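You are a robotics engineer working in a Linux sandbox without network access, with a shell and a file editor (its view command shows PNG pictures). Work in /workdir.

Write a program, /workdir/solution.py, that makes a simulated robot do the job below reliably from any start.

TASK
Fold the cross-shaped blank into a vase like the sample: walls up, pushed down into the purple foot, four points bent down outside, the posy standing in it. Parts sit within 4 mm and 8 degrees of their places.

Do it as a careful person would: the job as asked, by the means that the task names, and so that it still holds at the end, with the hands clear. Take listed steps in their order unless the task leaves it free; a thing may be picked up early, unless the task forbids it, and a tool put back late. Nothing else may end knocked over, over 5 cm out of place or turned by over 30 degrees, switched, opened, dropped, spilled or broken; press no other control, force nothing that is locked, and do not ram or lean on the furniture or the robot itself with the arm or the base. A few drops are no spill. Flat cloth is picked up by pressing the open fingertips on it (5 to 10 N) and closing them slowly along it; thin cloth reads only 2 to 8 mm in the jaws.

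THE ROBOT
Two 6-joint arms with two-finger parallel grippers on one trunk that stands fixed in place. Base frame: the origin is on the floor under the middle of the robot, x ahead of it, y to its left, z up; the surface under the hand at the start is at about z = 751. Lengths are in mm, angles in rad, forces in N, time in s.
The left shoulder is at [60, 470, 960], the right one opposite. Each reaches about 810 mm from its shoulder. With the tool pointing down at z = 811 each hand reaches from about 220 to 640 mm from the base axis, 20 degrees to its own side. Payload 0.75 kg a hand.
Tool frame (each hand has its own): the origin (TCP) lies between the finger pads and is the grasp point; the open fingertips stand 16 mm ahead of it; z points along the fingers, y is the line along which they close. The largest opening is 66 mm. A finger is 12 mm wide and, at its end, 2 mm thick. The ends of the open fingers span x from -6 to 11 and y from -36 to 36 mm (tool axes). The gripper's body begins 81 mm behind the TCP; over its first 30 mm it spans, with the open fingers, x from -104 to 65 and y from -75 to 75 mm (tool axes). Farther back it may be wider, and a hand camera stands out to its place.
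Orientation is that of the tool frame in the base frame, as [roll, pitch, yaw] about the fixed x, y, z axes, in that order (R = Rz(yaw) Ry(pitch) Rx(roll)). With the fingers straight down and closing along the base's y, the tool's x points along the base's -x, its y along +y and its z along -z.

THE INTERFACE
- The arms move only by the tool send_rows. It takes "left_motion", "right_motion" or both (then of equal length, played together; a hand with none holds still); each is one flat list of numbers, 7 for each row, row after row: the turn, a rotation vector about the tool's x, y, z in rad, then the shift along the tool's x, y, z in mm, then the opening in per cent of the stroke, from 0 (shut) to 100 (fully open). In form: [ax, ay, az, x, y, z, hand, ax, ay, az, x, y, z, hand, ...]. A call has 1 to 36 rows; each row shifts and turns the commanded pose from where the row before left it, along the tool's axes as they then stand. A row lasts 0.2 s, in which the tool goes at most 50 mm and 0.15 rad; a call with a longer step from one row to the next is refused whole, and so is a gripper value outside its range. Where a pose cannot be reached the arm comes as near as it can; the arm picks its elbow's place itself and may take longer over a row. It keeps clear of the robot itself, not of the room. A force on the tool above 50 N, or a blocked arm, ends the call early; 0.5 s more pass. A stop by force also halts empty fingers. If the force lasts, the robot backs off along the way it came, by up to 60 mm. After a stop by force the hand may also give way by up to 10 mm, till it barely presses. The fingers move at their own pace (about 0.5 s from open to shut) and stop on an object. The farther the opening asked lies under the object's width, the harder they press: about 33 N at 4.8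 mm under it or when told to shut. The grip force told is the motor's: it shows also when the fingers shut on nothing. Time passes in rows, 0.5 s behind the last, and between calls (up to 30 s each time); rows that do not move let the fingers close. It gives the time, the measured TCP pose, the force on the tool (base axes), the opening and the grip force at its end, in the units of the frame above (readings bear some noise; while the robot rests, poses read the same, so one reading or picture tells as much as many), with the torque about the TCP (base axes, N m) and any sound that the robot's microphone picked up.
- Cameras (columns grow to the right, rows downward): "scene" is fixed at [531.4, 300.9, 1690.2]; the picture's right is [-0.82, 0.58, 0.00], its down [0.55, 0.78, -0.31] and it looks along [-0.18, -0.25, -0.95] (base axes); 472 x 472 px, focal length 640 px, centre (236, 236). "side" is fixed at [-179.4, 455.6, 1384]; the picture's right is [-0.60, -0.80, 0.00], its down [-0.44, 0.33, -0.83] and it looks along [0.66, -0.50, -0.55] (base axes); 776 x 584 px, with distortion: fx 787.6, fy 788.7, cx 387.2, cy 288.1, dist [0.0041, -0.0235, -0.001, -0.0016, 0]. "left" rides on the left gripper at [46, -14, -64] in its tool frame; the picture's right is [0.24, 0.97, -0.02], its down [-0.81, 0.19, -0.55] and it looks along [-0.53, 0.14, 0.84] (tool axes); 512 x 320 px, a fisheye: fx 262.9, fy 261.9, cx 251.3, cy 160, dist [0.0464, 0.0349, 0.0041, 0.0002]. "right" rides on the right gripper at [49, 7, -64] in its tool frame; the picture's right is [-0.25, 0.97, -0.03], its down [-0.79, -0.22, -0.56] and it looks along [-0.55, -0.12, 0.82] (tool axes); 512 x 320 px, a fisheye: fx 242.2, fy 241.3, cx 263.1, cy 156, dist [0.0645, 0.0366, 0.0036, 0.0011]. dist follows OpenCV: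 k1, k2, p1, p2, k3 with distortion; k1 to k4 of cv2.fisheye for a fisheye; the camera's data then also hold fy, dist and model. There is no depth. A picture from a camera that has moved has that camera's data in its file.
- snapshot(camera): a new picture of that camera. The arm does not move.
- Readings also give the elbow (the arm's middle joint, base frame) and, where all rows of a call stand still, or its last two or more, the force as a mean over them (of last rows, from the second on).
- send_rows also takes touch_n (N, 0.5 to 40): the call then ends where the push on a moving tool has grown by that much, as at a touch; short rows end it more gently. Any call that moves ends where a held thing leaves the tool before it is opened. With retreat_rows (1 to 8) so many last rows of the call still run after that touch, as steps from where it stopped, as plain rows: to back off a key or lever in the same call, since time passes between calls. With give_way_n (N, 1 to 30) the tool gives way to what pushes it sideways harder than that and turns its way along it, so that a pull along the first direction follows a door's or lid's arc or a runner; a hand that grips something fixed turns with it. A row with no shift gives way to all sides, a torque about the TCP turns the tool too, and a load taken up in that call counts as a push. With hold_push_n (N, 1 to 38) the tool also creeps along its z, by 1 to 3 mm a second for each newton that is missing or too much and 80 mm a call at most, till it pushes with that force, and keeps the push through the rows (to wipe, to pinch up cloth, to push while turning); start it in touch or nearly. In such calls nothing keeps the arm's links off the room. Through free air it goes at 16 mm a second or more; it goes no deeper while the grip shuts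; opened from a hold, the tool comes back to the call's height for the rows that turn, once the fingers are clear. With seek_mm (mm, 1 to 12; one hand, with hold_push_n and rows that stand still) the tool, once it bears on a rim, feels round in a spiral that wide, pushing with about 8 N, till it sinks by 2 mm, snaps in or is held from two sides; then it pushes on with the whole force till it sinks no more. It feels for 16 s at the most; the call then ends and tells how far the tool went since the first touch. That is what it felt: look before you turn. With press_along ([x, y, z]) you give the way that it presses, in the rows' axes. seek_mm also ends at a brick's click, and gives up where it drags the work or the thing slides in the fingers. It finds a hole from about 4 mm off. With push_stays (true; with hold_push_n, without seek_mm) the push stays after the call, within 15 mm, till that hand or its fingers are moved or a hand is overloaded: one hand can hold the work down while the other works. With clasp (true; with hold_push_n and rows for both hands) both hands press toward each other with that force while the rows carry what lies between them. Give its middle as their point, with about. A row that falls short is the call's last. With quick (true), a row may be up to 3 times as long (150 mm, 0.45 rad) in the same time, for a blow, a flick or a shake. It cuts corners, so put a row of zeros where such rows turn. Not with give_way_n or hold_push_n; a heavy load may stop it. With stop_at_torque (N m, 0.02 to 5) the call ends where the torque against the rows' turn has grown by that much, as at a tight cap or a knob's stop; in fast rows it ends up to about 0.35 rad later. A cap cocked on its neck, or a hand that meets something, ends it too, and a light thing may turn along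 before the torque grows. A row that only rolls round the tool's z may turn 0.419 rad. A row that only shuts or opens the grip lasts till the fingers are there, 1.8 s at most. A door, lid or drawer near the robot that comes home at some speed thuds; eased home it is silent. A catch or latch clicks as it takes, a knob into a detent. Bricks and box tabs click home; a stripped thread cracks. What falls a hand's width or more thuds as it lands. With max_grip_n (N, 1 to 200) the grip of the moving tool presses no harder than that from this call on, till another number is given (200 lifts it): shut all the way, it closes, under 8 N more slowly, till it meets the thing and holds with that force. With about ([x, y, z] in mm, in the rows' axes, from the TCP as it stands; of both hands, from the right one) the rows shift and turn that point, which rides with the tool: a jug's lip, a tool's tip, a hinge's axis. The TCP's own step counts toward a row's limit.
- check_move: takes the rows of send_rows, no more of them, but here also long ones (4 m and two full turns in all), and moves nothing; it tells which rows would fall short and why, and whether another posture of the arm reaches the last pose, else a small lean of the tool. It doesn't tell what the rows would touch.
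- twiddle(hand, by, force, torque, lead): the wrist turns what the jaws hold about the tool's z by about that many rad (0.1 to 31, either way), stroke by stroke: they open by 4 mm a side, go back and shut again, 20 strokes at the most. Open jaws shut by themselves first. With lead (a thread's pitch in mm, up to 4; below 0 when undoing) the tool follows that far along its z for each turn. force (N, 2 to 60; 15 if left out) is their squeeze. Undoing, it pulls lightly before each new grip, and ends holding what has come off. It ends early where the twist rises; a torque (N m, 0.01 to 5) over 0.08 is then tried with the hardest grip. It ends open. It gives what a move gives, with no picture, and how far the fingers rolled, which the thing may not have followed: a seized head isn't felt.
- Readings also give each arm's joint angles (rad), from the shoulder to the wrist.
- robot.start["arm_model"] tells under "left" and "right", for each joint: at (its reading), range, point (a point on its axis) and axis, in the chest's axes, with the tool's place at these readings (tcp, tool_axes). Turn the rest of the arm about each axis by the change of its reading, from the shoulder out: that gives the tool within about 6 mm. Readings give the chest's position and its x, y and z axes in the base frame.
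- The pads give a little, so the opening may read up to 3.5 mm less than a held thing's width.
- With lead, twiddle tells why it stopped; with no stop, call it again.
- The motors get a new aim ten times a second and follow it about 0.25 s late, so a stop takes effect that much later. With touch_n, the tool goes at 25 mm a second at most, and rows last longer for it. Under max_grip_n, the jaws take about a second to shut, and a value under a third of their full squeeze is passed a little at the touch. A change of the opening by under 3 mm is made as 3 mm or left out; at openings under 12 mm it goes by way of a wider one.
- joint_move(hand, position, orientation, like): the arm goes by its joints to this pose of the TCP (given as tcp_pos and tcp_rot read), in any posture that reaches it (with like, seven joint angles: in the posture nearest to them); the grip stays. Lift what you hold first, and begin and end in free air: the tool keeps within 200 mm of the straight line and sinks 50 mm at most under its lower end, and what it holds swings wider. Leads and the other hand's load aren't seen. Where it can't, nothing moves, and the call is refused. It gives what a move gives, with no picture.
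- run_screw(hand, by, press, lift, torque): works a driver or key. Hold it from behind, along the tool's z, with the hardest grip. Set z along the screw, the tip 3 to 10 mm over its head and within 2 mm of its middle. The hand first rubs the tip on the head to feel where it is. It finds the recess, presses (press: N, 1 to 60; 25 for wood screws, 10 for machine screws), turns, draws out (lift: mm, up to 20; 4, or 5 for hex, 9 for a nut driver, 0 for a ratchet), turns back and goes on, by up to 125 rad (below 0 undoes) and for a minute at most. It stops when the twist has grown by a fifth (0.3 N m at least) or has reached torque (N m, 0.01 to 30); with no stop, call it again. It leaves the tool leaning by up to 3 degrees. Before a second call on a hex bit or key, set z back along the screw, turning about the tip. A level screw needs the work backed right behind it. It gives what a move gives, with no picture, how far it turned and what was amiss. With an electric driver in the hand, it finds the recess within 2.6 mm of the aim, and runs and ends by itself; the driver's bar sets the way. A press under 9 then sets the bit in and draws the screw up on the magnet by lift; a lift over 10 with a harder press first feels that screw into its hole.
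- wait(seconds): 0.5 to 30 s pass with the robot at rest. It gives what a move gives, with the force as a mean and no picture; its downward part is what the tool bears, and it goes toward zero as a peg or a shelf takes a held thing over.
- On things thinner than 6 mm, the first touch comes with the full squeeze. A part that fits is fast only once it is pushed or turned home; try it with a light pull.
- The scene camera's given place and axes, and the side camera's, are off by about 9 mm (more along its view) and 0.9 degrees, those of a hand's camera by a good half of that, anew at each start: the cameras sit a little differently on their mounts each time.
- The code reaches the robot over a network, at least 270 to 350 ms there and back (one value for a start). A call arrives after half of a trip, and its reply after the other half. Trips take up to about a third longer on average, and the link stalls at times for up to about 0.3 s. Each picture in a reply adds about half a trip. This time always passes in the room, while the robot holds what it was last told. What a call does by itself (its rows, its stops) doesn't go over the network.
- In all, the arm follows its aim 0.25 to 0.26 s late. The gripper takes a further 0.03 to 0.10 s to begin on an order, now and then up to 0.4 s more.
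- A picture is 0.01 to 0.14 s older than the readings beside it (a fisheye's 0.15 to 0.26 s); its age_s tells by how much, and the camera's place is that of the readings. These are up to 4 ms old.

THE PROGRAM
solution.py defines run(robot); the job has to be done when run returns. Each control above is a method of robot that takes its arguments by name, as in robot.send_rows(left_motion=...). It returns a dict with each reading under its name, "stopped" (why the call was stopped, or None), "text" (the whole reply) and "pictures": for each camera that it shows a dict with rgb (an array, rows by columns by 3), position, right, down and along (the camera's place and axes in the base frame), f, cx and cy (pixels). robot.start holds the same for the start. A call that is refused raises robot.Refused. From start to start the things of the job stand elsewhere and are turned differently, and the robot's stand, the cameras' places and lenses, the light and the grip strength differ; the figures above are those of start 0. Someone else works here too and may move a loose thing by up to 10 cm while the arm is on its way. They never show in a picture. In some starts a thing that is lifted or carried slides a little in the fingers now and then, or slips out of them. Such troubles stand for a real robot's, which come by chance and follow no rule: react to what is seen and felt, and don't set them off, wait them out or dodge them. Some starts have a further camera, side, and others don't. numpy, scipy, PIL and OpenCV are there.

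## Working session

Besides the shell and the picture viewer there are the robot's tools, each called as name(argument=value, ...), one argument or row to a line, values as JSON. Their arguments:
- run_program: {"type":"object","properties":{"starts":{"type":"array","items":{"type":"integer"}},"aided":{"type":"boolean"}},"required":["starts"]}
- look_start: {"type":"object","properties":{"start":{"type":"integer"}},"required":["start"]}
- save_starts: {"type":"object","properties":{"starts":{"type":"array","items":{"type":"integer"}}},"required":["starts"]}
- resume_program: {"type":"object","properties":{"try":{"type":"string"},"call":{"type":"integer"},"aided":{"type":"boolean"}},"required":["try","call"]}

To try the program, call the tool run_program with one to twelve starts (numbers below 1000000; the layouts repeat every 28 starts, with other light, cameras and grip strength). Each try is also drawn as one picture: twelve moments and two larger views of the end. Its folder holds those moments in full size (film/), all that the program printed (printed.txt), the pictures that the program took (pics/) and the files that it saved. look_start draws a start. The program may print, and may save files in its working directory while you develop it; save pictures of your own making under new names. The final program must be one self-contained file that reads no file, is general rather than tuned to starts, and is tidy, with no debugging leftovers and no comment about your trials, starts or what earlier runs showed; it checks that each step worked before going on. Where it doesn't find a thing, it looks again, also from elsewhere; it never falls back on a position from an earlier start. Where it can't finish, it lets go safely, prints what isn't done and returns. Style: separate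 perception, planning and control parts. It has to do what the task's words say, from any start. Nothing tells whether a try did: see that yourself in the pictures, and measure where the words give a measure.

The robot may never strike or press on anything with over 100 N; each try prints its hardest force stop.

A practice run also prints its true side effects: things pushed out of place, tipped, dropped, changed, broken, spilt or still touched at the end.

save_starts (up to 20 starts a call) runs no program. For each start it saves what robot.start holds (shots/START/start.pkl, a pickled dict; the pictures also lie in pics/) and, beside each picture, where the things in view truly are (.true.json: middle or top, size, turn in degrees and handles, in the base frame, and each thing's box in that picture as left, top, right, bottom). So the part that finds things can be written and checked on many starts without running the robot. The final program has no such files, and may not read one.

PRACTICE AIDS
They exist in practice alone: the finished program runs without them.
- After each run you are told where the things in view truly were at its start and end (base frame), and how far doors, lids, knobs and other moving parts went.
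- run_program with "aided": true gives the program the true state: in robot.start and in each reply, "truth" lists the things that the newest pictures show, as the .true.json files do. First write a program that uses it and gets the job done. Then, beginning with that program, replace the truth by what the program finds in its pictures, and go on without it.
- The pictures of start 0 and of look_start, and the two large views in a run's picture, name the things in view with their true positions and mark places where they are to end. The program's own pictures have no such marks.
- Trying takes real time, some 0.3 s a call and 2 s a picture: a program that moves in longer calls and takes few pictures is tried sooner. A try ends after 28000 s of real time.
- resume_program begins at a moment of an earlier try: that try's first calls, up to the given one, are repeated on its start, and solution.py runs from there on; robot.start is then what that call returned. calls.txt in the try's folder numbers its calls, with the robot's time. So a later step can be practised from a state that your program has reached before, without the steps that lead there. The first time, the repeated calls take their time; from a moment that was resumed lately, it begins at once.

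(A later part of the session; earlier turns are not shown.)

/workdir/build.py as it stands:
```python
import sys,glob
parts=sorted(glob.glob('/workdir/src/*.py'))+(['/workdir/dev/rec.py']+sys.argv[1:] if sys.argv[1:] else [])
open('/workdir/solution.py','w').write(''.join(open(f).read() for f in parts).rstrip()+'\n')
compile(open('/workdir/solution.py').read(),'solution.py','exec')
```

```bash
cd /workdir && python build.py dev/full.py && cat lib.py && df -h /workdir | tail -1 && du -sh runs
```

```text
import glob,pickle,sys,time,json
for f in sorted(glob.glob('/workdir/src/*.py')): exec(compile(open(f).read(),f,'exec'))
from PIL import Image
np.set_printoptions(precision=2,suppress=True,linewidth=200)
def draw(view,outlines=(),k=2,pts=None,box=None,gamma=1):
    im=cv2.resize((255*(view.rgb/255)**gamma).astype(np.uint8),None,fx=k,fy=k,interpolation=cv2.INTER_CUBIC)
    cs,_=cv2.findContours(cv2.resize((view.clear<.5).astype(np.uint8),None,fx=k,fy=k),cv2.RETR_LIST,cv2.CHAIN_APPROX_NONE);cv2.drawContours(im,cs,-1,(0,90,200),1)
    def dot(u,c): cv2.circle(im,(int((u[0]+.5)*k),int((u[1]+.5)*k)),1,c,-1)
    for o in outlines:
        if o.view is not view: continue
        for u in o.shape.pixels(view,o.expected): dot(u,(255,0,0))
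        for u,m in zip(o.pixels,o.misfit()): dot(u,(0,255,0) if abs(m)<1.2 else (255,200,0))
    if pts is not None:
        for u in np.clip(view.project(pts),-999,2000): dot(u,(0,255,255))
    if box: im=im[int(box[1]*k):int(box[3]*k),int(box[0]*k):int(box[2]*k)]
    return im
def tile(ims,out,cols=3):
    h=max(i.shape[0] for i in ims);w=max(i.shape[1] for i in ims)
    S=np.zeros((h*((len(ims)+cols-1)//cols),w*min(cols,len(ims)),3),np.uint8)
    for k,i in enumerate(ims): S[k//cols*h:k//cols*h+i.shape[0],k%cols*w:k%cols*w+i.shape[1]]=i
    Image.fromarray(S).save(out)
import re
def load(run):
    run=glob.glob(f'/workdir/runs/{run}*')[0];return pickle.load(open(run+'/log.pkl','rb')),run
def views_of(run,which=None,cal=None):
    """calibrated hand views of a run: {call: view}, each with .truth"""
    d,path=load(run);txt=open((load(cal)[1] if cal else path)+'/notes.txt').read();C=eval(re.findall(r'CAL (.*)',txt)[-1])
    cams={};st=(load(cal)[0] if cal else d)[0][2];T={};V={};last=d[0][2]
    for s in SIDES:
        cams[s]=HandCamera(s,compose(invert(read_pose(st,s)),told_pose(st['pictures'][s])))
        cams[s].joint_error.value[:],cams[s].error.value[:]=C[s]
    for s in ('scene','side'):
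        cams[s]=FixedCamera(s)
        if s in C: cams[s].error.value[:]=C[s]
    for i,(n,k,r) in enumerate(d):
        T={**T,**{t['name']:t for t in (r.get('truth') or [])}}
        if 'left_joint angles' in r: last=r
        if n=='snapshot' and (which is None or i in which):
            s=k['camera'];p=r['pictures'][s]
            if s in SIDES:
                v=View(cams[s],p,np.delete(last[s+'_joint angles'],2)*JOINT_SIGNS[s],last[s+'_finger_gap']);FINGERS.mask(v)
            else: v=View(cams[s],p)
            v.truth=T;v.raw=p['rgb'];V[i]=v
    return V
def around(v,im,c,half,k):
    u=(v.project(np.array(c,float))*k).astype(int);h=int(half*k)
    u=np.clip(u,0,im.shape[1::-1]);return np.ascontiguousarray(np.pad(im,((h,h),(h,h),(0,0)))[u[1]:u[1]+2*h,u[0]:u[0]+2*h])
/dev/vda        252G  2.4G   79G   3% /
844M	runs
```

run_program(
  starts=[3,4,5,6,8,9,10,11,12,13,16,20],
  aided=true,
)

```text
start 3: the program ran to its end; ended at 2518 s after 877 calls; force stops 0; side effects: none; picture: runs/023_start3/film.png
truly, at the start (base frame, mm): purple vase foot middle [432.0, -56.0, 767.0], turned -73.0 degrees; blossom vase blank middle [366.0, 97.0, 779.0], turned -101.0 degrees; paper posy middle [321.0, -115.0, 834.0], turned -176.0 degrees; blossom vase blank left wall middle [378.0, 158.0, 779.0], turned to -0.2 degrees (shut 90.0, open 0.0); blossom vase blank left point middle [387.0, 206.0, 778.0], turned to -0.0 degrees (shut -122.0, open 0.0); blossom vase blank back wall middle [428.0, 85.0, 779.0], turned to -0.1 degrees (shut 90.0, open 0.0); blossom vase blank front wall middle [304.0, 109.0, 779.0], turned to -0.1 degrees (shut 90.0, open 0.0); blossom vase blank back point middle [475.0, 75.0, 779.0], turned to -0.0 degrees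 (shut -122.0, open 0.0); blossom vase blank right wall middle [354.0, 35.0, 779.0], turned to -0.2 degrees (shut 90.0, open 0.0); blossom vase blank front point middle [257.0, 118.0, 779.0], turned to -0.0 degrees (shut -122.0, open 0.0); blossom vase blank right point middle [345.0, -12.0, 778.0], turned to -0.0 degrees (shut -122.0, open 0.0); crumpled green paper ball middle [542.0, 159.0, 754.0], turned -103.0 degrees; folding board middle [356.0, -53.0, 759.0], turned -93.0 degrees; sample vase middle [396.0, -300.0, 846.0], turned -93.0 degrees; cotton swab middle [650.0, 21.0, 783.0], turned -72.0 degrees; cotton swab middle [651.0, 26.0, 778.0], turned -97.0 degrees
truly, at the end (base frame, mm): 
truly, parts that move: blossom vase blank left wall turns from 90 (shut) to 0 (open) degrees: -0.2 at the start, -0.8 to 108 on the way, 78.5 at the end; blossom vase blank left point turns from -122 (shut) to 0 (open) degrees: -0 at the start, -5 to 1.3 on the way, -1.7 at the end; blossom vase blank back wall turns from 90 (shut) to 0 (open) degrees: -0.1 at the start, -0.4 to 130.4 on the way, 78.8 at the end; blossom vase blank front wall turns from 90 (shut) to 0 (open) degrees: -0.1 at the start, -0.8 to 101 on the way, 82.3 at the end; blossom vase blank back point turns from -122 (shut) to 0 (open) degrees: -0 at the start, -0 to 59.9 on the way, 7.7 at the end; blossom vase blank right wall turns from 90 (shut) to 0 (open) degrees: -0.2 at the start, -0.6 to 160.9 on the way, 82.7 at the end; blossom vase blank front point turns from -122 (shut) to 0 (open) degrees: -0 at the start, -15.4 to 1.5 on the way, 0.6 at the end; blossom vase blank right point turns from -122 (shut) to 0 (open) degrees: -0 at the start, -0 to 0.3 on the way, 0.3 at the end
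Setback: the blank was not found.
Setback: the blank was not found.
Setback: the blank was not found.
Setback: the blank was not found.
Setback: the blank was not found.
Setback: the blank was not found.
Setback: the blank was not found.
Setback: the blank was not found.
Setback: the blank was not found.
Setback: the blank was not found.
Setback: neither arm has a free way to the blank.
Setback: neither arm has a free way to the blank.
Setback: neither arm has a free way to the blank.
Setback: neither arm has a free way to the blank.
Setback: neither arm has a free way to the blank.
Not done: blank set in the foot; blank pushed down; four points bent down; posy standing in the vase.

start 4: the program ran to its end; ended at 530 s after 206 calls; force stops 0; side effects: none; picture: runs/023_start4/film.png
truly, at the start (base frame, mm): purple vase foot middle [468.0, -91.0, 778.0], turned 127.0 degrees; blossom vase blank middle [386.0, 91.0, 790.0], turned 93.0 degrees; paper posy middle [322.0, -151.0, 846.0], turned -130.0 degrees; blossom vase blank back wall middle [323.0, 87.0, 790.0], turned to -0.1 degrees (shut 90.0, open 0.0); blossom vase blank left wall middle [390.0, 28.0, 790.0], turned to -0.2 degrees (shut 90.0, open 0.0); blossom vase blank back point middle [275.0, 85.0, 790.0], turned to -0.0 degrees (shut -122.0, open 0.0); blossom vase blank right wall middle [383.0, 154.0, 790.0], turned to -0.2 degrees (shut 90.0, open 0.0); blossom vase blank front wall middle [449.0, 94.0, 790.0], turned to -0.1 degrees (shut 90.0, open 0.0); blossom vase blank left point middle [392.0, -20.0, 790.0], turned to -0.0 degrees (shut -122.0, open 0.0); blossom vase blank right point middle [381.0, 201.0, 790.0], turned to -0.0 degrees (shut -122.0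, open 0.0); blossom vase blank front point middle [497.0, 96.0, 790.0], turned to -0.0 degrees (shut -122.0, open 0.0); sample vase middle [409.0, -307.0, 857.0], turned -94.0 degrees; folding board middle [373.0, -60.0, 771.0], turned -94.0 degrees; crumpled green paper ball middle [554.0, 95.0, 765.0], turned -128.0 degrees; red origami paper middle [591.0, 267.0, 752.0], its own corners [[513.0, 338.0, 752.0], [520.0, 188.0, 755.0], [669.0, 195.0, 752.0], [663.0, 345.0, 755.0]], 100% lying open; lilac blossom paper middle [635.0, -195.0, 753.0], its own corners [[673.0, -121.0, 752.0], [669.0, -271.0, 752.0], [669.0, -271.0, 752.0], [673.0, -121.0, 752.0]], 51% lying open
truly, at the end (base frame, mm): purple vase foot middle [436.0, -96.0, 778.0], turned 112.0 degrees; blossom vase blank middle [396.0, 135.0, 786.0], turned -13.0 degrees; paper posy middle [296.0, -188.0, 846.0], turned -131.0 degrees; sample vase middle [409.0, -307.0, 857.0], turned -94.0 degrees; blossom vase blank front point middle [409.0, 193.0, 871.0], turned to -0.3 degrees (shut -122.0, open 0.0); blossom vase blank left point middle [349.0, 223.0, 793.0], turned to 0.0 degrees (shut -122.0, open 0.0); blossom vase blank front wall middle [401.0, 159.0, 838.0], turned to 51.1 degrees (shut 90.0, open 0.0); wooden plaque middle [495.0, -628.0, 754.0], turned -141.0 degrees; blossom vase blank left wall middle [361.0, 177.0, 789.0], turned to 62.4 degrees (shut 90.0, open 0.0); blossom vase blank back point middle [416.0, 220.0, 760.0], turned to -0.0 degrees (shut -122.0, open 0.0); bone folder middle [605.0, -483.0, 755.0], turned -34.0 degrees; blossom vase blank right point middle [483.0, 188.0, 792.0], turned to -0.0 degrees (shut -122.0, open 0.0); blossom vase blank back wall middle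 [405.0, 173.0, 760.0], turned to 85.2 degrees (shut 90.0, open 0.0); green origami paper middle [602.0, 471.0, 752.0], its own corners [[536.0, 554.0, 755.0], [519.0, 405.0, 752.0], [667.0, 388.0, 755.0], [684.0, 537.0, 752.0]], 100% lying open
truly, parts that move: blossom vase blank back wall turns from 90 (shut) to 0 (open) degrees: -0.1 at the start, -1.1 to 147.6 on the way, 85.2 at the end; blossom vase blank left wall turns from 90 (shut) to 0 (open) degrees: -0.2 at the start, -0.7 to 112.4 on the way, 62.4 at the end; blossom vase blank back point turns from -122 (shut) to 0 (open) degrees: -0 at the start, -0 to -0 on the way, -0 at the end; blossom vase blank right wall turns from 90 (shut) to 0 (open) degrees: -0.2 at the start, -1.1 to 105.2 on the way, 56.9 at the end; blossom vase blank front wall turns from 90 (shut) to 0 (open) degrees: -0.1 at the start, -0.1 to 105.2 on the way, 51.1 at the end; blossom vase blank left point turns from -122 (shut) to 0 (open) degrees: -0 at the start, -0 to -0 on the way, 0 at the end; blossom vase blank right point turns from -122 (shut) to 0 (open) degrees: -0 at the start, -0 to -0 on the way, -0 at the end; blossom vase blank front point turns from -122 (shut) to 0 (open) degrees: -0 at the start, -0.3 to -0 on the way, -0.3 at the end
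Setback: neither arm has a free way to the blank.
Setback: neither arm has a free way to the blank.
Setback: neither arm has a free way to the blank.
Setback: neither arm has a free way to the blank.
Setback: neither arm has a free way to the blank.
Setback: neither arm has a free way to the blank.
Not done: blank set in the foot; blank pushed down; four points bent down; posy standing in the vase.

start 5: the program ran to its end; ended at 1022 s after 416 calls; force stops 0; side effects: vase blank was dropped, not set down; picture: runs/023_start5/film.png
truly, at the start (base frame, mm): purple vase foot middle [467.0, -23.0, 766.0], turned 79.0 degrees; blossom vase blank middle [384.0, 112.0, 779.0], turned -96.0 degrees; paper posy middle [317.0, -177.0, 834.0], turned -1.0 degrees; blossom vase blank front wall middle [322.0, 118.0, 779.0], turned to -0.1 degrees (shut 90.0, open 0.0); blossom vase blank front point middle [274.0, 123.0, 778.0], turned to -0.0 degrees (shut -122.0, open 0.0); blossom vase blank right wall middle [378.0, 49.0, 778.0], turned to -0.2 degrees (shut 90.0, open 0.0); blossom vase blank left wall middle [390.0, 175.0, 778.0], turned to -0.2 degrees (shut 90.0, open 0.0); blossom vase blank back wall middle [447.0, 106.0, 779.0], turned to -0.1 degrees (shut 90.0, open 0.0); blossom vase blank right point middle [373.0, 2.0, 778.0], turned to -0.0 degrees (shut -122.0, open 0.0); blossom vase blank left point middle [395.0, 223.0, 778.0], turned to -0.0 degrees (shut -122.0, open 0.0); blossom vase blank back point middle [495.0, 101.0, 778.0], turned to -0.0 degrees (shut -122.0, open 0.0); folding board middle [374.0, -34.0, 759.0], turned -94.0 degrees; sample vase middle [409.0, -282.0, 846.0], turned -94.0 degrees; crumpled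 green paper ball middle [581.0, 159.0, 752.0], turned -47.0 degrees; cotton swab middle [686.0, 3.0, 783.0], turned -59.0 degrees; cotton swab middle [689.0, 16.0, 779.0], turned -175.0 degrees
truly, at the end (base frame, mm): purple vase foot middle [448.0, -142.0, 766.0], turned 74.0 degrees; blossom vase blank middle [448.0, -142.0, 753.0], turned 164.0 degrees; paper posy middle [449.0, -148.0, 839.0], turned 11.0 degrees; sample vase middle [409.0, -282.0, 846.0], turned -94.0 degrees; wooden plaque middle [502.0, -560.0, 742.0], turned -52.0 degrees; blossom vase blank back point middle [440.0, -171.0, 837.0], turned to -13.4 degrees (shut -122.0, open 0.0); blossom vase blank right point middle [410.0, -131.0, 823.0], turned to -107.5 degrees (shut -122.0, open 0.0); blossom vase blank back wall middle [441.0, -168.0, 790.0], turned to 89.0 degrees (shut 90.0, open 0.0); blossom vase blank left point middle [485.0, -153.0, 824.0], turned to -107.5 degrees (shut -122.0, open 0.0); bone folder middle [592.0, -375.0, 743.0], turned 34.0 degrees
truly, parts that move: blossom vase blank front wall turns from 90 (shut) to 0 (open) degrees: -0.1 at the start, -0.5 to 105.5 on the way, 88.2 at the end; blossom vase blank front point turns from -122 (shut) to 0 (open) degrees: -0 at the start, -178 to -0 on the way, -107.4 at the end; blossom vase blank right wall turns from 90 (shut) to 0 (open) degrees: -0.2 at the start, -1.3 to 105.3 on the way, 88 at the end; blossom vase blank left wall turns from 90 (shut) to 0 (open) degrees: -0.2 at the start, -0.2 to 105.1 on the way, 89.3 at the end; blossom vase blank back wall turns from 90 (shut) to 0 (open) degrees: -0.1 at the start, -0.4 to 105.3 on the way, 89 at the end; blossom vase blank right point turns from -122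 (shut) to 0 (open) degrees: -0 at the start, -178 to -0 on the way, -107.5 at the end; blossom vase blank left point turns from -122 (shut) to 0 (open) degrees: -0 at the start, -178 to 0.1 on the way, -107.5 at the end; blossom vase blank back point turns from -122 (shut) to 0 (open) degrees: -0 at the start, -30.5 to -0 on the way, -13.4 at the end
Setback: neither arm has a free way to the blank.
Setback: neither arm has a free way to the blank.
Setback: neither arm has a free way to the blank.
Setback: neither arm has a free way to the blank.
Setback: neither arm has a free way to the blank.
Setback: neither arm has a free way to the blank.
Setback: neither arm has a free way to the blank.
Not done: four points bent down.

start 6: the program ran to its end; ended at 1425 s after 559 calls; force stops 0; side effects: none; picture: runs/023_start6/film.png
truly, at the start (base frame, mm): purple vase foot middle [326.0, -40.0, 775.0], turned 44.0 degrees; blossom vase blank middle [331.0, 143.0, 787.0], turned -85.0 degrees; paper posy middle [284.0, -140.0, 843.0], turned 105.0 degrees; sample vase middle [374.0, -256.0, 854.0], turned -91.0 degrees; blossom vase blank right wall middle [336.0, 81.0, 787.0], turned to -0.2 degrees (shut 90.0, open 0.0); blossom vase blank back wall middle [393.0, 149.0, 787.0], turned to -0.1 degrees (shut 90.0, open 0.0); blossom vase blank front wall middle [268.0, 138.0, 787.0], turned to -0.1 degrees (shut 90.0, open 0.0); blossom vase blank right point middle [340.0, 33.0, 787.0], turned to -0.0 degrees (shut -122.0, open 0.0); blossom vase blank left wall middle [325.0, 206.0, 787.0], turned to -0.2 degrees (shut 90.0, open 0.0); blossom vase blank back point middle [441.0, 153.0, 787.0], turned to -0.0 degrees (shut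 -122.0, open 0.0); blossom vase blank front point middle [220.0, 134.0, 787.0], turned to -0.0 degrees (shut -122.0, open 0.0); blossom vase blank left point middle [321.0, 254.0, 787.0], turned to -0.0 degrees (shut -122.0, open 0.0); folding board middle [325.0, -10.0, 768.0], turned -91.0 degrees; crumpled green paper ball middle [511.0, 173.0, 761.0], turned -88.0 degrees; lilac blossom paper middle [599.0, -93.0, 750.0], its own corners [[639.0, -21.0, 749.0], [630.0, -170.0, 749.0], [630.0, -170.0, 749.0], [639.0, -21.0, 749.0]], 51% lying open; bone folder middle [506.0, -395.0, 752.0], turned 2.0 degrees
truly, at the end (base frame, mm): purple vase foot middle [322.0, -44.0, 775.0], turned 45.0 degrees; blossom vase blank middle [413.0, -100.0, 780.0], turned -108.0 degrees; paper posy middle [265.0, -191.0, 843.0], turned 104.0 degrees; sample vase middle [374.0, -254.0, 854.0], turned -91.0 degrees; wooden plaque middle [486.0, -505.0, 751.0], turned -131.0 degrees; bone folder middle [506.0, -395.0, 752.0], turned 2.0 degrees; blossom vase blank left point middle [395.0, -156.0, 848.0], turned to -0.3 degrees (shut -122.0, open 0.0); wooden plaque middle [434.0, -673.0, 751.0], turned -118.0 degrees; blossom vase blank back point middle [435.0, -182.0, 819.0], turned to 23.2 degrees (shut -122.0, open 0.0); blossom vase blank front point middle [335.0, -146.0, 818.0], turned to 0.5 degrees (shut -122.0, open 0.0); blossom vase blank right point middle [383.0, -192.0, 757.0], turned to -0.4 degrees (shut -122.0, open 0.0); red origami paper middle [571.0, 369.0, 749.0], its own corners [[496.0, 444.0, 749.0], [497.0, 294.0, 752.0], [647.0, 295.0, 749.0], [645.0, 445.0, 752.0]], 100% lying open; blossom vase blank left wall middle [407.0, -118.0, 823.0], turned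 to 86.8 degrees (shut 90.0, open 0.0); eraser middle [599.0, -458.0, 755.0], turned -108.0 degrees
truly, parts that move: blossom vase blank right wall turns from 90 (shut) to 0 (open) degrees: -0.2 at the start, -1.6 to 104.6 on the way, 61.4 at the end; blossom vase blank back wall turns from 90 (shut) to 0 (open) degrees: -0.1 at the start, -1.3 to 125.8 on the way, 73.3 at the end; blossom vase blank front wall turns from 90 (shut) to 0 (open) degrees: -0.1 at the start, -0.2 to 115.1 on the way, 66.1 at the end; blossom vase blank right point turns from -122 (shut) to 0 (open) degrees: -0 at the start, -0.4 to -0 on the way, -0.4 at the end; blossom vase blank left wall turns from 90 (shut) to 0 (open) degrees: -0.2 at the start, -0.2 to 163.3 on the way, 86.8 at the end; blossom vase blank back point turns from -122 (shut) to 0 (open) degrees: -0 at the start, -0 to 81.7 on the way, 23.2 at the end; blossom vase blank front point turns from -122 (shut) to 0 (open) degrees: -0 at the start, -0 to 0.5 on the way, 0.5 at the end; blossom vase blank left point turns from -122 (shut) to 0 (open) degrees: -0 at the start, -7.4 to 2.6 on the way, -0.3 at the end
Setback: neither arm has a free way to the blank.
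Setback: neither arm has a free way to the blank.
Setback: neither arm has a free way to the blank.
Setback: neither arm has a free way to the blank.
Setback: neither arm has a free way to the blank.
Not done: blank set in the foot; blank pushed down; four points bent down; posy standing in the vase.

start 8: the program ran to its end; ended at 2440 s after 898 calls; force stops 1, the hardest at 50 N; side effects: vase blank front is still touched; vase blank back is still touched; picture: runs/023_start8/film.png
truly, at the start (base frame, mm): purple vase foot middle [480.0, -32.0, 774.0], turned 43.0 degrees; blossom vase blank middle [408.0, 168.0, 786.0], turned -82.0 degrees; paper posy middle [344.0, -146.0, 841.0], turned -139.0 degrees; blossom vase blank front wall middle [345.0, 160.0, 786.0], turned to -0.1 degrees (shut 90.0, open 0.0); blossom vase blank left wall middle [399.0, 231.0, 786.0], turned to -0.2 degrees (shut 90.0, open 0.0); blossom vase blank front point middle [298.0, 153.0, 786.0], turned to -0.0 degrees (shut -122.0, open 0.0); blossom vase blank right wall middle [416.0, 106.0, 786.0], turned to -0.2 degrees (shut 90.0, open 0.0); blossom vase blank back wall middle [470.0, 177.0, 786.0], turned to -0.1 degrees (shut 90.0, open 0.0); blossom vase blank left point middle [393.0, 278.0, 785.0], turned to -0.0 degrees (shut -122.0, open 0.0); sample vase middle [426.0, -232.0, 853.0], turned -94.0 degrees; blossom vase blank right point middle [423.0, 58.0, 785.0], turned to -0.0 degrees (shut -122.0, open 0.0); blossom vase blank back point middle [518.0, 183.0, 786.0], turned to -0.0 degrees (shut -122.0, open 0.0); folding board middle [392.0, 16.0, 766.0], turned -94.0 degrees; crumpled green paper ball middle [585.0, 256.0,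 761.0], turned -106.0 degrees; bone folder middle [524.0, -373.0, 750.0], turned -33.0 degrees; yellow paper flower middle [706.0, 127.0, 797.0], turned -136.0 degrees
truly, at the end (base frame, mm): purple vase foot middle [284.0, -477.0, 1061.0], turned -1.0 degrees; blossom vase blank middle [284.0, -478.0, 1051.0], turned 179.0 degrees; paper posy middle [311.0, -187.0, 841.0], turned -141.0 degrees; blossom vase blank front wall middle [284.0, -449.0, 1090.0], turned to 80.7 degrees (shut 90.0, open 0.0); blossom vase blank right wall middle [256.0, -481.0, 1088.0], turned to 87.8 degrees (shut 90.0, open 0.0); blossom vase blank left wall middle [310.0, -482.0, 1088.0], turned to 89.2 degrees (shut 90.0, open 0.0); blossom vase blank back wall middle [283.0, -504.0, 1086.0], turned to 94.2 degrees (shut 90.0, open 0.0); blossom vase blank back point middle [283.0, -516.0, 1120.0], turned to -107.1 degrees (shut -122.0, open 0.0); blossom vase blank right point middle [243.0, -483.0, 1121.0], turned to -107.2 degrees (shut -122.0, open 0.0); blossom vase blank left point middle [321.0, -485.0, 1122.0], turned to -107.1 degrees (shut -122.0, open 0.0); blossom vase blank front point middle [284.0, -435.0, 1124.0], turned to -107.1 degrees (shut -122.0, open 0.0); wooden plaque middle [487.0, -497.0, 749.0], turned -69.0 degrees; sample vase middle [428.0, -239.0, 853.0], turned -95.0 degrees; wooden plaque middle [468.0, -630.0, 749.0], turned -100.0 degrees; bone folder middle [524.0, -373.0, 750.0], turned -33.0 degrees
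truly, parts that move: blossom vase blank front wall turns from 90 (shut) to 0 (open) degrees: -0.1 at the start, -4.4 to 110 on the way, 80.7 at the end; blossom vase blank left wall turns from 90 (shut) to 0 (open) degrees: -0.2 at the start, -0.2 to 106.7 on the way, 89.2 at the end; blossom vase blank front point turns from -122 (shut) to 0 (open) degrees: -0 at the start, -178 to -0 on the way, -107.1 at the end; blossom vase blank right wall turns from 90 (shut) to 0 (open) degrees: -0.2 at the start, -0.9 to 137.7 on the way, 87.8 at the end; blossom vase blank back wall turns from 90 (shut) to 0 (open) degrees: -0.1 at the start, -0.2 to 163.6 on the way, 94.2 at the end; blossom vase blank left point turns from -122 (shut) to 0 (open) degrees: -0 at the start, -178 to -0 on the way, -107.1 at the end; blossom vase blank right point turns from -122 (shut) to 0 (open) degrees: -0 at the start, -178 to -0 on the way, -107.2 at the end; blossom vase blank back point turns from -122 (shut) to 0 (open) degrees: -0 at the start, -178 to 1.2 on the way, -107.1 at the end
Setback: the way of the left arm leads out of its reach.
Setback: the right arm stopped: stopped in row 16 (right hand): the force on the tool passed its limit at 50 N (the readings are from after the stop); the commanded pose is now the measured one.
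Setback: something was moved.
Setback: something was moved.
Setback: something was moved.
Setback: something was moved.
Setback: something was moved.
Setback: something was moved.
Setback: something was moved.
Setback: neither arm has a free way to the posy.
Setback: neither arm has a free way to the posy.
Setback: neither arm has a free way to the posy.
Setback: neither arm has a free way to the posy.
Setback: neither arm has a free way to the posy.
Not done: posy standing in the vase.

start 9: the program ran to its end; ended at 723 s after 297 calls; force stops 0; side effects: none; picture: runs/023_start9/film.png
truly, at the start (base frame, mm): purple vase foot middle [489.0, -49.0, 767.0], turned -124.0 degrees; blossom vase blank middle [376.0, 147.0, 780.0], turned 100.0 degrees; paper posy middle [329.0, -118.0, 836.0], turned -29.0 degrees; blossom vase blank back wall middle [314.0, 136.0, 780.0], turned to -0.1 degrees (shut 90.0, open 0.0); blossom vase blank back point middle [267.0, 128.0, 780.0], turned to -0.0 degrees (shut -122.0, open 0.0); blossom vase blank left wall middle [387.0, 85.0, 780.0], turned to -0.2 degrees (shut 90.0, open 0.0); blossom vase blank right wall middle [366.0, 209.0, 780.0], turned to -0.2 degrees (shut 90.0, open 0.0); blossom vase blank front wall middle [438.0, 157.0, 780.0], turned to -0.1 degrees (shut 90.0, open 0.0); blossom vase blank left point middle [395.0, 37.0, 780.0], turned to -0.0 degrees (shut -122.0, open 0.0); blossom vase blank right point middle [358.0, 256.0, 780.0], turned to -0.0 degrees (shut -122.0, open 0.0); blossom vase blank front point middle [486.0, 165.0, 780.0], turned to -0.0 degrees (shut -122.0, open 0.0); folding board middle [377.0, -6.0, 761.0], turned -89.0 degrees; sample vase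 middle [433.0, -250.0, 847.0], turned -89.0 degrees; crumpled green paper ball middle [555.0, 186.0, 755.0], turned -93.0 degrees; red paper vase middle [620.0, 104.0, 763.0], turned -134.0 degrees; bone folder middle [577.0, -343.0, 745.0], turned -19.0 degrees
truly, at the end (base frame, mm): purple vase foot middle [363.0, -47.0, 768.0], turned -80.0 degrees; blossom vase blank middle [419.0, -141.0, 774.0], turned 176.0 degrees; paper posy middle [314.0, -211.0, 836.0], turned -29.0 degrees; sample vase middle [433.0, -250.0, 847.0], turned -89.0 degrees; wooden plaque middle [528.0, -532.0, 744.0], turned -56.0 degrees; blossom vase blank right point middle [457.0, -144.0, 867.0], turned to -1.2 degrees (shut -122.0, open 0.0); blossom vase blank back point middle [486.0, -204.0, 807.0], turned to 0.2 degrees (shut -122.0, open 0.0); blossom vase blank right wall middle [429.0, -142.0, 828.0], turned to 61.2 degrees (shut 90.0, open 0.0); blossom vase blank back wall middle [447.0, -183.0, 789.0], turned to 67.4 degrees (shut 90.0, open 0.0); red origami paper middle [576.0, 377.0, 742.0], its own corners [[494.0, 445.0, 742.0], [509.0, 295.0, 745.0], [658.0, 310.0, 742.0], [643.0, 460.0, 745.0]], 100% lying open; green origami paper middle [575.0, 583.0, 742.0], its own corners [[504.0, 662.0, 745.0], [496.0, 512.0, 742.0], [646.0, 504.0, 746.0], [654.0, 653.0, 742.0]], 100% lying open
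truly, parts that move: blossom vase blank back wall turns from 90 (shut) to 0 (open) degrees: -0.1 at the start, -0.4 to 115.3 on the way, 67.4 at the end; blossom vase blank back point turns from -122 (shut) to 0 (open) degrees: -0 at the start, -1.4 to 0.2 on the way, 0.2 at the end; blossom vase blank left wall turns from 90 (shut) to 0 (open) degrees: -0.2 at the start, -1.1 to 105 on the way, 64.8 at the end; blossom vase blank right wall turns from 90 (shut) to 0 (open) degrees: -0.2 at the start, -0.2 to 111.5 on the way, 61.2 at the end; blossom vase blank front wall turns from 90 (shut) to 0 (open) degrees: -0.1 at the start, -0.3 to 105 on the way, 58.2 at the end; blossom vase blank left point turns from -122 (shut) to 0 (open) degrees: -0 at the start, -0 to -0 on the way, -0 at the end; blossom vase blank right point turns from -122 (shut) to 0 (open) degrees: -0 at the start, -6.5 to -0 on the way, -1.2 at the end; blossom vase blank front point turns from -122 (shut) to 0 (open) degrees: -0 at the start, -0 to -0 on the way, -0 at the end
Setback: neither arm has a free way to the blank.
Setback: neither arm has a free way to the blank.
Setback: neither arm has a free way to the blank.
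Setback: neither arm has a free way to the blank.
Setback: neither arm has a free way to the blank.
Not done: blank set in the foot; blank pushed down; four points bent down; posy standing in the vase.

start 10: the program ran to its end; ended at 538 s after 197 calls; force stops 0; side effects: none; picture: runs/023_start10/film.png
truly, at the start (base frame, mm): purple vase foot middle [424.0, -162.0, 774.0], turned 30.0 degrees; blossom vase blank middle [373.0, 22.0, 786.0], turned -73.0 degrees; paper posy middle [297.0, -202.0, 842.0], turned -12.0 degrees; blossom vase blank left wall middle [354.0, 83.0, 786.0], turned to -0.2 degrees (shut 90.0, open 0.0); blossom vase blank front wall middle [312.0, 4.0, 786.0], turned to -0.1 degrees (shut 90.0, open 0.0); blossom vase blank back wall middle [433.0, 41.0, 786.0], turned to -0.1 degrees (shut 90.0, open 0.0); blossom vase blank left point middle [340.0, 129.0, 786.0], turned to -0.0 degrees (shut -122.0, open 0.0); blossom vase blank right wall middle [391.0, -38.0, 786.0], turned to -0.1 degrees (shut 90.0, open 0.0); blossom vase blank front point middle [266.0, -10.0, 786.0], turned to -0.0 degrees (shut -122.0, open 0.0); blossom vase blank back point middle [479.0, 55.0, 786.0], turned to -0.0 degrees (shut -122.0, open 0.0); blossom vase blank right point middle [405.0, -84.0, 786.0], turned to -0.0 degrees (shut -122.0, open 0.0); sample vase middle [400.0, -378.0, 853.0], turned -94.0 degrees; folding board middle [365.0, -130.0, 767.0], turned -94.0 degrees; crumpled green paper ball middle [554.0, 162.0, 760.0], turned -100.0 degrees; bone folder middle [585.0, -446.0, 750.0], turned -9.0 degrees; wooden plaque middle [486.0, -593.0, 750.0], turned -74.0 degrees
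truly, at the end (base frame, mm): purple vase foot middle [424.0, -162.0, 774.0], turned 30.0 degrees; blossom vase blank middle [382.0, 65.0, 782.0], turned 166.0 degrees; paper posy middle [291.0, -266.0, 842.0], turned -14.0 degrees; sample vase middle [400.0, -378.0, 853.0], turned -94.0 degrees; wooden plaque middle [486.0, -593.0, 750.0], turned -74.0 degrees; blossom vase blank back point middle [396.0, 122.0, 867.0], turned to -0.6 degrees (shut -122.0, open 0.0); blossom vase blank right point middle [348.0, 156.0, 793.0], turned to -0.0 degrees (shut -122.0, open 0.0); bone folder middle [585.0, -446.0, 750.0], turned -9.0 degrees; wooden plaque middle [431.0, -740.0, 750.0], turned -97.0 degrees
truly, parts that move: blossom vase blank left wall turns from 90 (shut) to 0 (open) degrees: -0.2 at the start, -0.2 to 109.1 on the way, 55 at the end; blossom vase blank front wall turns from 90 (shut) to 0 (open) degrees: -0.1 at the start, -0.7 to 142.1 on the way, 82.4 at the end; blossom vase blank back wall turns from 90 (shut) to 0 (open) degrees: -0.1 at the start, -0.2 to 110.5 on the way, 53.7 at the end; blossom vase blank left point turns from -122 (shut) to 0 (open) degrees: -0 at the start, -0 to -0 on the way, -0 at the end; blossom vase blank right wall turns from 90 (shut) to 0 (open) degrees: -0.1 at the start, -0.8 to 130.1 on the way, 70.3 at the end; blossom vase blank front point turns from -122 (shut) to 0 (open) degrees: -0 at the start, -0 to -0 on the way, -0 at the end; blossom vase blank back point turns from -122 (shut) to 0 (open) degrees: -0 at the start, -0.6 to -0 on the way, -0.6 at the end; blossom vase blank right point turns from -122 (shut) to 0 (open) degrees: -0 at the start, -0 to -0 on the way, -0 at the end
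Setback: neither arm has a free way to the blank.
Setback: neither arm has a free way to the blank.
Setback: neither arm has a free way to the blank.
Setback: neither arm has a free way to the blank.
Setback: neither arm has a free way to the blank.
Setback: neither arm has a free way to the blank.
Not done: blank set in the foot; blank pushed down; four points bent down; posy standing in the vase.

start 11: the program ran to its end; ended at 1710 s after 504 calls; force stops 0; side effects: none; picture: runs/023_start11/film.png
truly, at the start (base frame, mm): purple vase foot middle [320.0, -106.0, 767.0], turned 174.0 degrees; blossom vase blank middle [373.0, 82.0, 779.0], turned 68.0 degrees; paper posy middle [466.0, -74.0, 835.0], turned 123.0 degrees; blossom vase blank back wall middle [314.0, 105.0, 779.0], turned to -0.1 degrees (shut 90.0, open 0.0); blossom vase blank left wall middle [349.0, 23.0, 779.0], turned to -0.2 degrees (shut 90.0, open 0.0); blossom vase blank back point middle [270.0, 124.0, 779.0], turned to -0.0 degrees (shut -122.0, open 0.0); blossom vase blank right wall middle [397.0, 140.0, 779.0], turned to -0.1 degrees (shut 90.0, open 0.0); blossom vase blank front wall middle [431.0, 58.0, 779.0], turned to -0.1 degrees (shut 90.0, open 0.0); blossom vase blank left point middle [330.0, -21.0, 779.0], turned to -0.0 degrees (shut -122.0, open 0.0); blossom vase blank right point middle [415.0, 184.0, 779.0], turned to -0.0 degrees (shut -122.0, open 0.0); blossom vase blank front point middle [475.0, 39.0, 779.0], turned to -0.0 degrees (shut -122.0, open 0.0); folding board middle [377.0, -63.0, 760.0], turned -88.0 degrees; sample vase middle [437.0, -306.0, 846.0], turned -88.0 degrees; crumpled green paper ball middle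 [537.0, 203.0, 753.0], turned -77.0 degrees; red paper vase middle [647.0, 82.0, 761.0], turned -123.0 degrees; lilac blossom paper middle [639.0, -74.0, 742.0], its own corners [[674.0, 2.0, 741.0], [677.0, -148.0, 741.0], [677.0, -148.0, 741.0], [673.0, 2.0, 741.0]], 51% lying open
truly, at the end (base frame, mm): purple vase foot middle [320.0, -106.0, 767.0], turned 174.0 degrees; blossom vase blank middle [373.0, 82.0, 779.0], turned 68.0 degrees; paper posy middle [466.0, -74.0, 835.0], turned 123.0 degrees; sample vase middle [437.0, -306.0, 846.0], turned -88.0 degrees; blossom vase blank right point middle [415.0, 184.0, 779.0], turned to -0.0 degrees (shut -122.0, open 0.0); wooden plaque middle [575.0, -529.0, 743.0], turned -93.0 degrees; red origami paper middle [573.0, 385.0, 741.0], its own corners [[492.0, 453.0, 741.0], [506.0, 304.0, 744.0], [655.0, 317.0, 741.0], [641.0, 466.0, 744.0]], 100% lying open
truly, parts that move: blossom vase blank back wall turns from 90 (shut) to 0 (open) degrees: -0.1 at the start, -0.1 to -0.1 on the way, -0.1 at the end; blossom vase blank left wall turns from 90 (shut) to 0 (open) degrees: -0.2 at the start, -0.2 to -0.2 on the way, -0.2 at the end; blossom vase blank back point turns from -122 (shut) to 0 (open) degrees: -0 at the start, -0 to -0 on the way, -0 at the end; blossom vase blank right wall turns from 90 (shut) to 0 (open) degrees: -0.1 at the start, -0.1 to -0.1 on the way, -0.1 at the end; blossom vase blank front wall turns from 90 (shut) to 0 (open) degrees: -0.1 at the start, -0.1 to -0.1 on the way, -0.1 at the end; blossom vase blank left point turns from -122 (shut) to 0 (open) degrees: -0 at the start, -0 to -0 on the way, -0 at the end; blossom vase blank right point turns from -122 (shut)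 to 0 (open) degrees: -0 at the start, -0 to -0 on the way, -0 at the end; blossom vase blank front point turns from -122 (shut) to 0 (open) degrees: -0 at the start, -0 to -0 on the way, -0 at the end
Setback: the right arm could not be calibrated.
Setback: the right arm could not be calibrated.
Setback: the right arm could not be calibrated.
Setback: the right arm could not be calibrated.
Setback: the right arm could not be calibrated.
Setback: the right arm could not be calibrated.
Setback: the right arm could not be calibrated.
Setback: the right arm could not be calibrated.
Setback: the right arm could not be calibrated.
Setback: the right arm could not be calibrated.
Setback: the right arm could not be calibrated.
Setback: the right arm could not be calibrated.
Setback: the right arm could not be calibrated.
Setback: the right arm could not be calibrated.
Setback: the right arm could not be calibrated.
Setback: the right arm could not be calibrated.
Not done: walls up; blank set in the foot; blank pushed down; four points bent down; posy standing in the vase.

start 12: the program ran to its end; ended at 2278 s after 662 calls; force stops 0; side effects: none; picture: runs/023_start12/film.png
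truly, at the start (base frame, mm): purple vase foot middle [463.0, -40.0, 770.0], turned -156.0 degrees; blossom vase blank middle [336.0, 124.0, 783.0], turned 104.0 degrees; paper posy middle [303.0, -183.0, 839.0], turned 178.0 degrees; blossom vase blank back wall middle [275.0, 108.0, 783.0], turned to -0.1 degrees (shut 90.0, open 0.0); blossom vase blank right wall middle [321.0, 185.0, 783.0], turned to -0.2 degrees (shut 90.0, open 0.0); blossom vase blank left wall middle [352.0, 63.0, 783.0], turned to -0.2 degrees (shut 90.0, open 0.0); blossom vase blank front wall middle [398.0, 139.0, 783.0], turned to -0.1 degrees (shut 90.0, open 0.0); blossom vase blank back point middle [229.0, 97.0, 783.0], turned to -0.0 degrees (shut -122.0, open 0.0); blossom vase blank right point middle [309.0, 231.0, 783.0], turned to -0.0 degrees (shut -122.0, open 0.0); blossom vase blank left point middle [364.0, 16.0, 783.0], turned to -0.0 degrees (shut -122.0, open 0.0); blossom vase blank front point middle [444.0, 151.0, 783.0], turned to -0.0 degrees (shut -122.0, open 0.0); sample vase middle [425.0, -265.0, 850.0], turned -85.0 degrees; folding board middle [353.0, -25.0, 764.0], turned -85.0 degrees; cotton swab middle [605.0, 157.0, 784.0], turned -94.0 degrees; cotton swab middle [608.0, 158.0, 784.0], turned 24.0 degrees; cotton swab middle [608.0, 165.0, 784.0], turned 19.0 degrees
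truly, at the end (base frame, mm): purple vase foot middle [421.0, -75.0, 771.0], turned -172.0 degrees; blossom vase blank middle [399.0, 138.0, 779.0], turned -88.0 degrees; paper posy middle [304.0, -183.0, 839.0], turned 178.0 degrees; sample vase middle [425.0, -265.0, 850.0], turned -85.0 degrees; blossom vase blank left point middle [396.0, 249.0, 779.0], turned to -0.0 degrees (shut -122.0, open 0.0); blossom vase blank front point middle [386.0, 138.0, 890.0], turned to -0.0 degrees (shut -122.0, open 0.0); blossom vase blank left wall middle [397.0, 201.0, 779.0], turned to 0.3 degrees (shut 90.0, open 0.0); red origami paper middle [541.0, 411.0, 745.0], its own corners [[454.0, 473.0, 745.0], [479.0, 325.0, 748.0], [627.0, 349.0, 745.0], [602.0, 497.0, 748.0]], 100% lying open; wooden plaque middle [560.0, -485.0, 747.0], turned -26.0 degrees; blossom vase blank front wall middle [391.0, 138.0, 842.0], turned to -0.0 degrees (shut 90.0, open 0.0); green origami paper middle [527.0, 615.0, 745.0], its own corners [[452.0, 690.0, 748.0], [452.0, 540.0, 745.0], [602.0, 541.0, 749.0], [601.0, 691.0, 745.0]], 100% lying open; bone folder middle [567.0, -394.0, 748.0], turned 140.0 degrees; crumpled green paper ball middle [536.0, 298.0, 758.0], turned -85.0 degrees
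truly, parts that move: blossom vase blank back wall turns from 90 (shut) to 0 (open) degrees: -0.1 at the start, -0.5 to 159.3 on the way, 83.5 at the end; blossom vase blank right wall turns from 90 (shut) to 0 (open) degrees: -0.2 at the start, -0.5 to 105.6 on the way, 58.2 at the end; blossom vase blank left wall turns from 90 (shut) to 0 (open) degrees: -0.2 at the start, -0.7 to 0.7 on the way, 0.3 at the end; blossom vase blank front wall turns from 90 (shut) to 0 (open) degrees: -0.1 at the start, -0.1 to 1.1 on the way, -0 at the end; blossom vase blank back point turns from -122 (shut) to 0 (open) degrees: -0 at the start, -0 to 1.5 on the way, 1.4 at the end; blossom vase blank right point turns from -122 (shut) to 0 (open) degrees: -0 at the start, -0 to -0 on the way, -0 at the end; blossom vase blank left point turns from -122 (shut) to 0 (open) degrees: -0 at the start, -0 to -0 on the way, -0 at the end; blossom vase blank front point turns from -122 (shut) to 0 (open) degrees: -0 at the start, -0 to -0 on the way, -0 at the end
Setback: the right arm stopped: out of reach.
Setback: the blank was not found.
Setback: the blank was not found.
Setback: the blank was not found.
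Setback: the blank was not found.
Setback: the blank was not found.
Setback: the blank was not found.
Setback: the blank was not found.
Setback: the blank was not found.
Setback: the blank was not found.
Setback: the blank was not found.
Setback: the blank was not found.
Setback: the blank was not found.
Setback: the blank was not found.
Setback: the blank was not found.
Setback: the blank was not found.
Not done: walls up; blank set in the foot; blank pushed down; four points bent down; posy standing in the vase.

start 13: the program ran to its end; ended at 2487 s after 748 calls; force stops 0; side effects: none; picture: runs/023_start13/film.png
truly, at the start (base frame, mm): purple vase foot middle [442.0, -109.0, 782.0], turned 119.0 degrees; blossom vase blank middle [351.0, 134.0, 794.0], turned 75.0 degrees; paper posy middle [310.0, -167.0, 849.0], turned -104.0 degrees; blossom vase blank left wall middle [334.0, 73.0, 794.0], turned to -0.1 degrees (shut 90.0, open 0.0); blossom vase blank left point middle [322.0, 27.0, 794.0], turned to -0.0 degrees (shut -122.0, open 0.0); blossom vase blank front wall middle [412.0, 117.0, 794.0], turned to -0.1 degrees (shut 90.0, open 0.0); blossom vase blank back wall middle [290.0, 151.0, 794.0], turned to -0.1 degrees (shut 90.0, open 0.0); blossom vase blank front point middle [458.0, 105.0, 794.0], turned to -0.0 degrees (shut -122.0, open 0.0); blossom vase blank right wall middle [368.0, 195.0, 794.0], turned to -0.2 degrees (shut 90.0, open 0.0); blossom vase blank back point middle [244.0, 164.0, 794.0], turned to -0.0 degrees (shut -122.0, open 0.0); folding board middle [347.0, -21.0, 774.0], turned -91.0 degrees; blossom vase blank right point middle [381.0, 241.0, 794.0], turned to -0.0 degrees (shut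 -122.0, open 0.0); sample vase middle [396.0, -267.0, 861.0], turned -91.0 degrees; cotton swab middle [609.0, 26.0, 797.0], turned -65.0 degrees; crumpled green paper ball middle [508.0, 256.0, 769.0], turned -132.0 degrees; cotton swab middle [609.0, 31.0, 793.0], turned -91.0 degrees
truly, at the end (base frame, mm): purple vase foot middle [491.0, -115.0, 774.0], turned 110.0 degrees; blossom vase blank middle [570.0, -132.0, 789.0], turned -130.0 degrees; paper posy middle [276.0, -187.0, 849.0], turned -100.0 degrees; sample vase middle [396.0, -267.0, 861.0], turned -91.0 degrees; wooden plaque middle [485.0, -532.0, 757.0], turned -29.0 degrees; red origami paper middle [561.0, 364.0, 756.0], its own corners [[482.0, 435.0, 755.0], [490.0, 285.0, 759.0], [639.0, 292.0, 755.0], [632.0, 442.0, 759.0]], 100% lying open; bone folder middle [547.0, -331.0, 759.0], turned 41.0 degrees; green origami paper middle [570.0, 569.0, 756.0], its own corners [[504.0, 651.0, 759.0], [487.0, 502.0, 755.0], [636.0, 486.0, 759.0], [653.0, 635.0, 755.0]], 100% lying open; crumpled green paper ball middle [508.0, 256.0, 769.0], turned -132.0 degrees; eraser middle [590.0, -506.0, 761.0], turned -48.0 degrees; wooden plaque middle [485.0, -710.0, 757.0], turned -85.0 degrees
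truly, parts that move: blossom vase blank left wall turns from 90 (shut) to 0 (open) degrees: -0.1 at the start, -1 to 102.4 on the way, 57.5 at the end; blossom vase blank left point turns from -122 (shut) to 0 (open) degrees: -0 at the start, -0 to 1.3 on the way, 1.3 at the end; blossom vase blank front wall turns from 90 (shut) to 0 (open) degrees: -0.1 at the start, -0.6 to 101.3 on the way, 59.3 at the end; blossom vase blank back wall turns from 90 (shut) to 0 (open) degrees: -0.1 at the start, -0.1 to 107.5 on the way, 58.3 at the end; blossom vase blank front point turns from -122 (shut) to 0 (open) degrees: -0 at the start, -1.4 to -0 on the way, -1.4 at the end; blossom vase blank right wall turns from 90 (shut) to 0 (open) degrees: -0.2 at the start, -0.2 to 113.3 on the way, 66.5 at the end; blossom vase blank back point turns from -122 (shut) to 0 (open) degrees: -0 at the start, -0 to -0 on the way, -0 at the end; blossom vase blank right point turns from -122 (shut) to 0 (open) degrees: -0 at the start, -3.2 to -0 on the way, -1.4 at the end
Setback: the blank was not found.
Setback: the blank was not found.
Setback: the blank was not found.
Setback: the blank was not found.
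Setback: the blank was not found.
Setback: the blank was not found.
Setback: the blank was not found.
Setback: the blank was not found.
Setback: the blank was not found.
Setback: the blank was not found.
Setback: the blank was not found.
Setback: the blank was not found.
Setback: the blank was not found.
Setback: the blank was not found.
Setback: the blank was not found.
Setback: the blank was not found.
Not done: blank pushed down; four points bent down; posy standing in the vase.

start 16: the program ran to its end; ended at 967 s after 468 calls; force stops 0; side effects: none; picture: runs/023_start16/film.png
truly, at the start (base frame, mm): purple vase foot middle [398.0, -156.0, 780.0], turned -13.0 degrees; blossom vase blank middle [348.0, 3.0, 792.0], turned -99.0 degrees; paper posy middle [277.0, -101.0, 847.0], turned 79.0 degrees; blossom vase blank left wall middle [358.0, 65.0, 792.0], turned to -0.2 degrees (shut 90.0, open 0.0); blossom vase blank front wall middle [286.0, 13.0, 792.0], turned to -0.1 degrees (shut 90.0, open 0.0); blossom vase blank back wall middle [410.0, -7.0, 792.0], turned to -0.1 degrees (shut 90.0, open 0.0); blossom vase blank right wall middle [338.0, -59.0, 792.0], turned to -0.2 degrees (shut 90.0, open 0.0); blossom vase blank left point middle [366.0, 113.0, 792.0], turned to -0.0 degrees (shut -122.0, open 0.0); blossom vase blank front point middle [238.0, 21.0, 792.0], turned to -0.0 degrees (shut -122.0, open 0.0); blossom vase blank back point middle [458.0, -15.0, 792.0], turned to -0.0 degrees (shut -122.0, open 0.0); blossom vase blank right point middle [330.0, -107.0, 792.0], turned to -0.0 degrees (shut -122.0, open 0.0); sample vase middle [339.0, -395.0, 859.0], turned -98.0 degrees; folding board middle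 [324.0, -145.0, 772.0], turned -98.0 degrees; crumpled green paper ball middle [522.0, 70.0, 767.0], turned -49.0 degrees; cotton swab middle [621.0, -56.0, 793.0], turned -112.0 degrees; cotton swab middle [624.0, -56.0, 793.0], turned 6.0 degrees
truly, at the end (base frame, mm): purple vase foot middle [384.0, -177.0, 780.0], turned -3.0 degrees; blossom vase blank middle [348.0, 1.0, 792.0], turned -86.0 degrees; paper posy middle [247.0, -265.0, 847.0], turned 80.0 degrees; sample vase middle [339.0, -395.0, 859.0], turned -98.0 degrees; wooden plaque middle [431.0, -621.0, 755.0], turned -72.0 degrees; bone folder middle [550.0, -459.0, 757.0], turned -44.0 degrees; eraser middle [568.0, -627.0, 759.0], turned -58.0 degrees; wooden plaque middle [427.0, -753.0, 755.0], turned -121.0 degrees
truly, parts that move: blossom vase blank left wall turns from 90 (shut) to 0 (open) degrees: -0.2 at the start, -0.9 to 105.3 on the way, 47.4 at the end; blossom vase blank front wall turns from 90 (shut) to 0 (open) degrees: -0.1 at the start, -0.9 to -0.1 on the way, -0.9 at the end; blossom vase blank back wall turns from 90 (shut) to 0 (open) degrees: -0.1 at the start, -1 to -0.1 on the way, -1 at the end; blossom vase blank right wall turns from 90 (shut) to 0 (open) degrees: -0.2 at the start, -1.6 to -0.2 on the way, -1.6 at the end; blossom vase blank left point turns from -122 (shut) to 0 (open) degrees: -0 at the start, -0 to -0 on the way, -0 at the end; blossom vase blank front point turns from -122 (shut) to 0 (open) degrees: -0 at the start, -0 to -0 on the way, -0 at the end; blossom vase blank back point turns from -122 (shut) to 0 (open) degrees: -0 at the start, -0 to -0 on the way, -0 at the end; blossom vase blank right point turns from -122 (shut) to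 0 (open) degrees: -0 at the start, -0 to -0 on the way, -0 at the end
Setback: the way of the left arm leads out of its reach.
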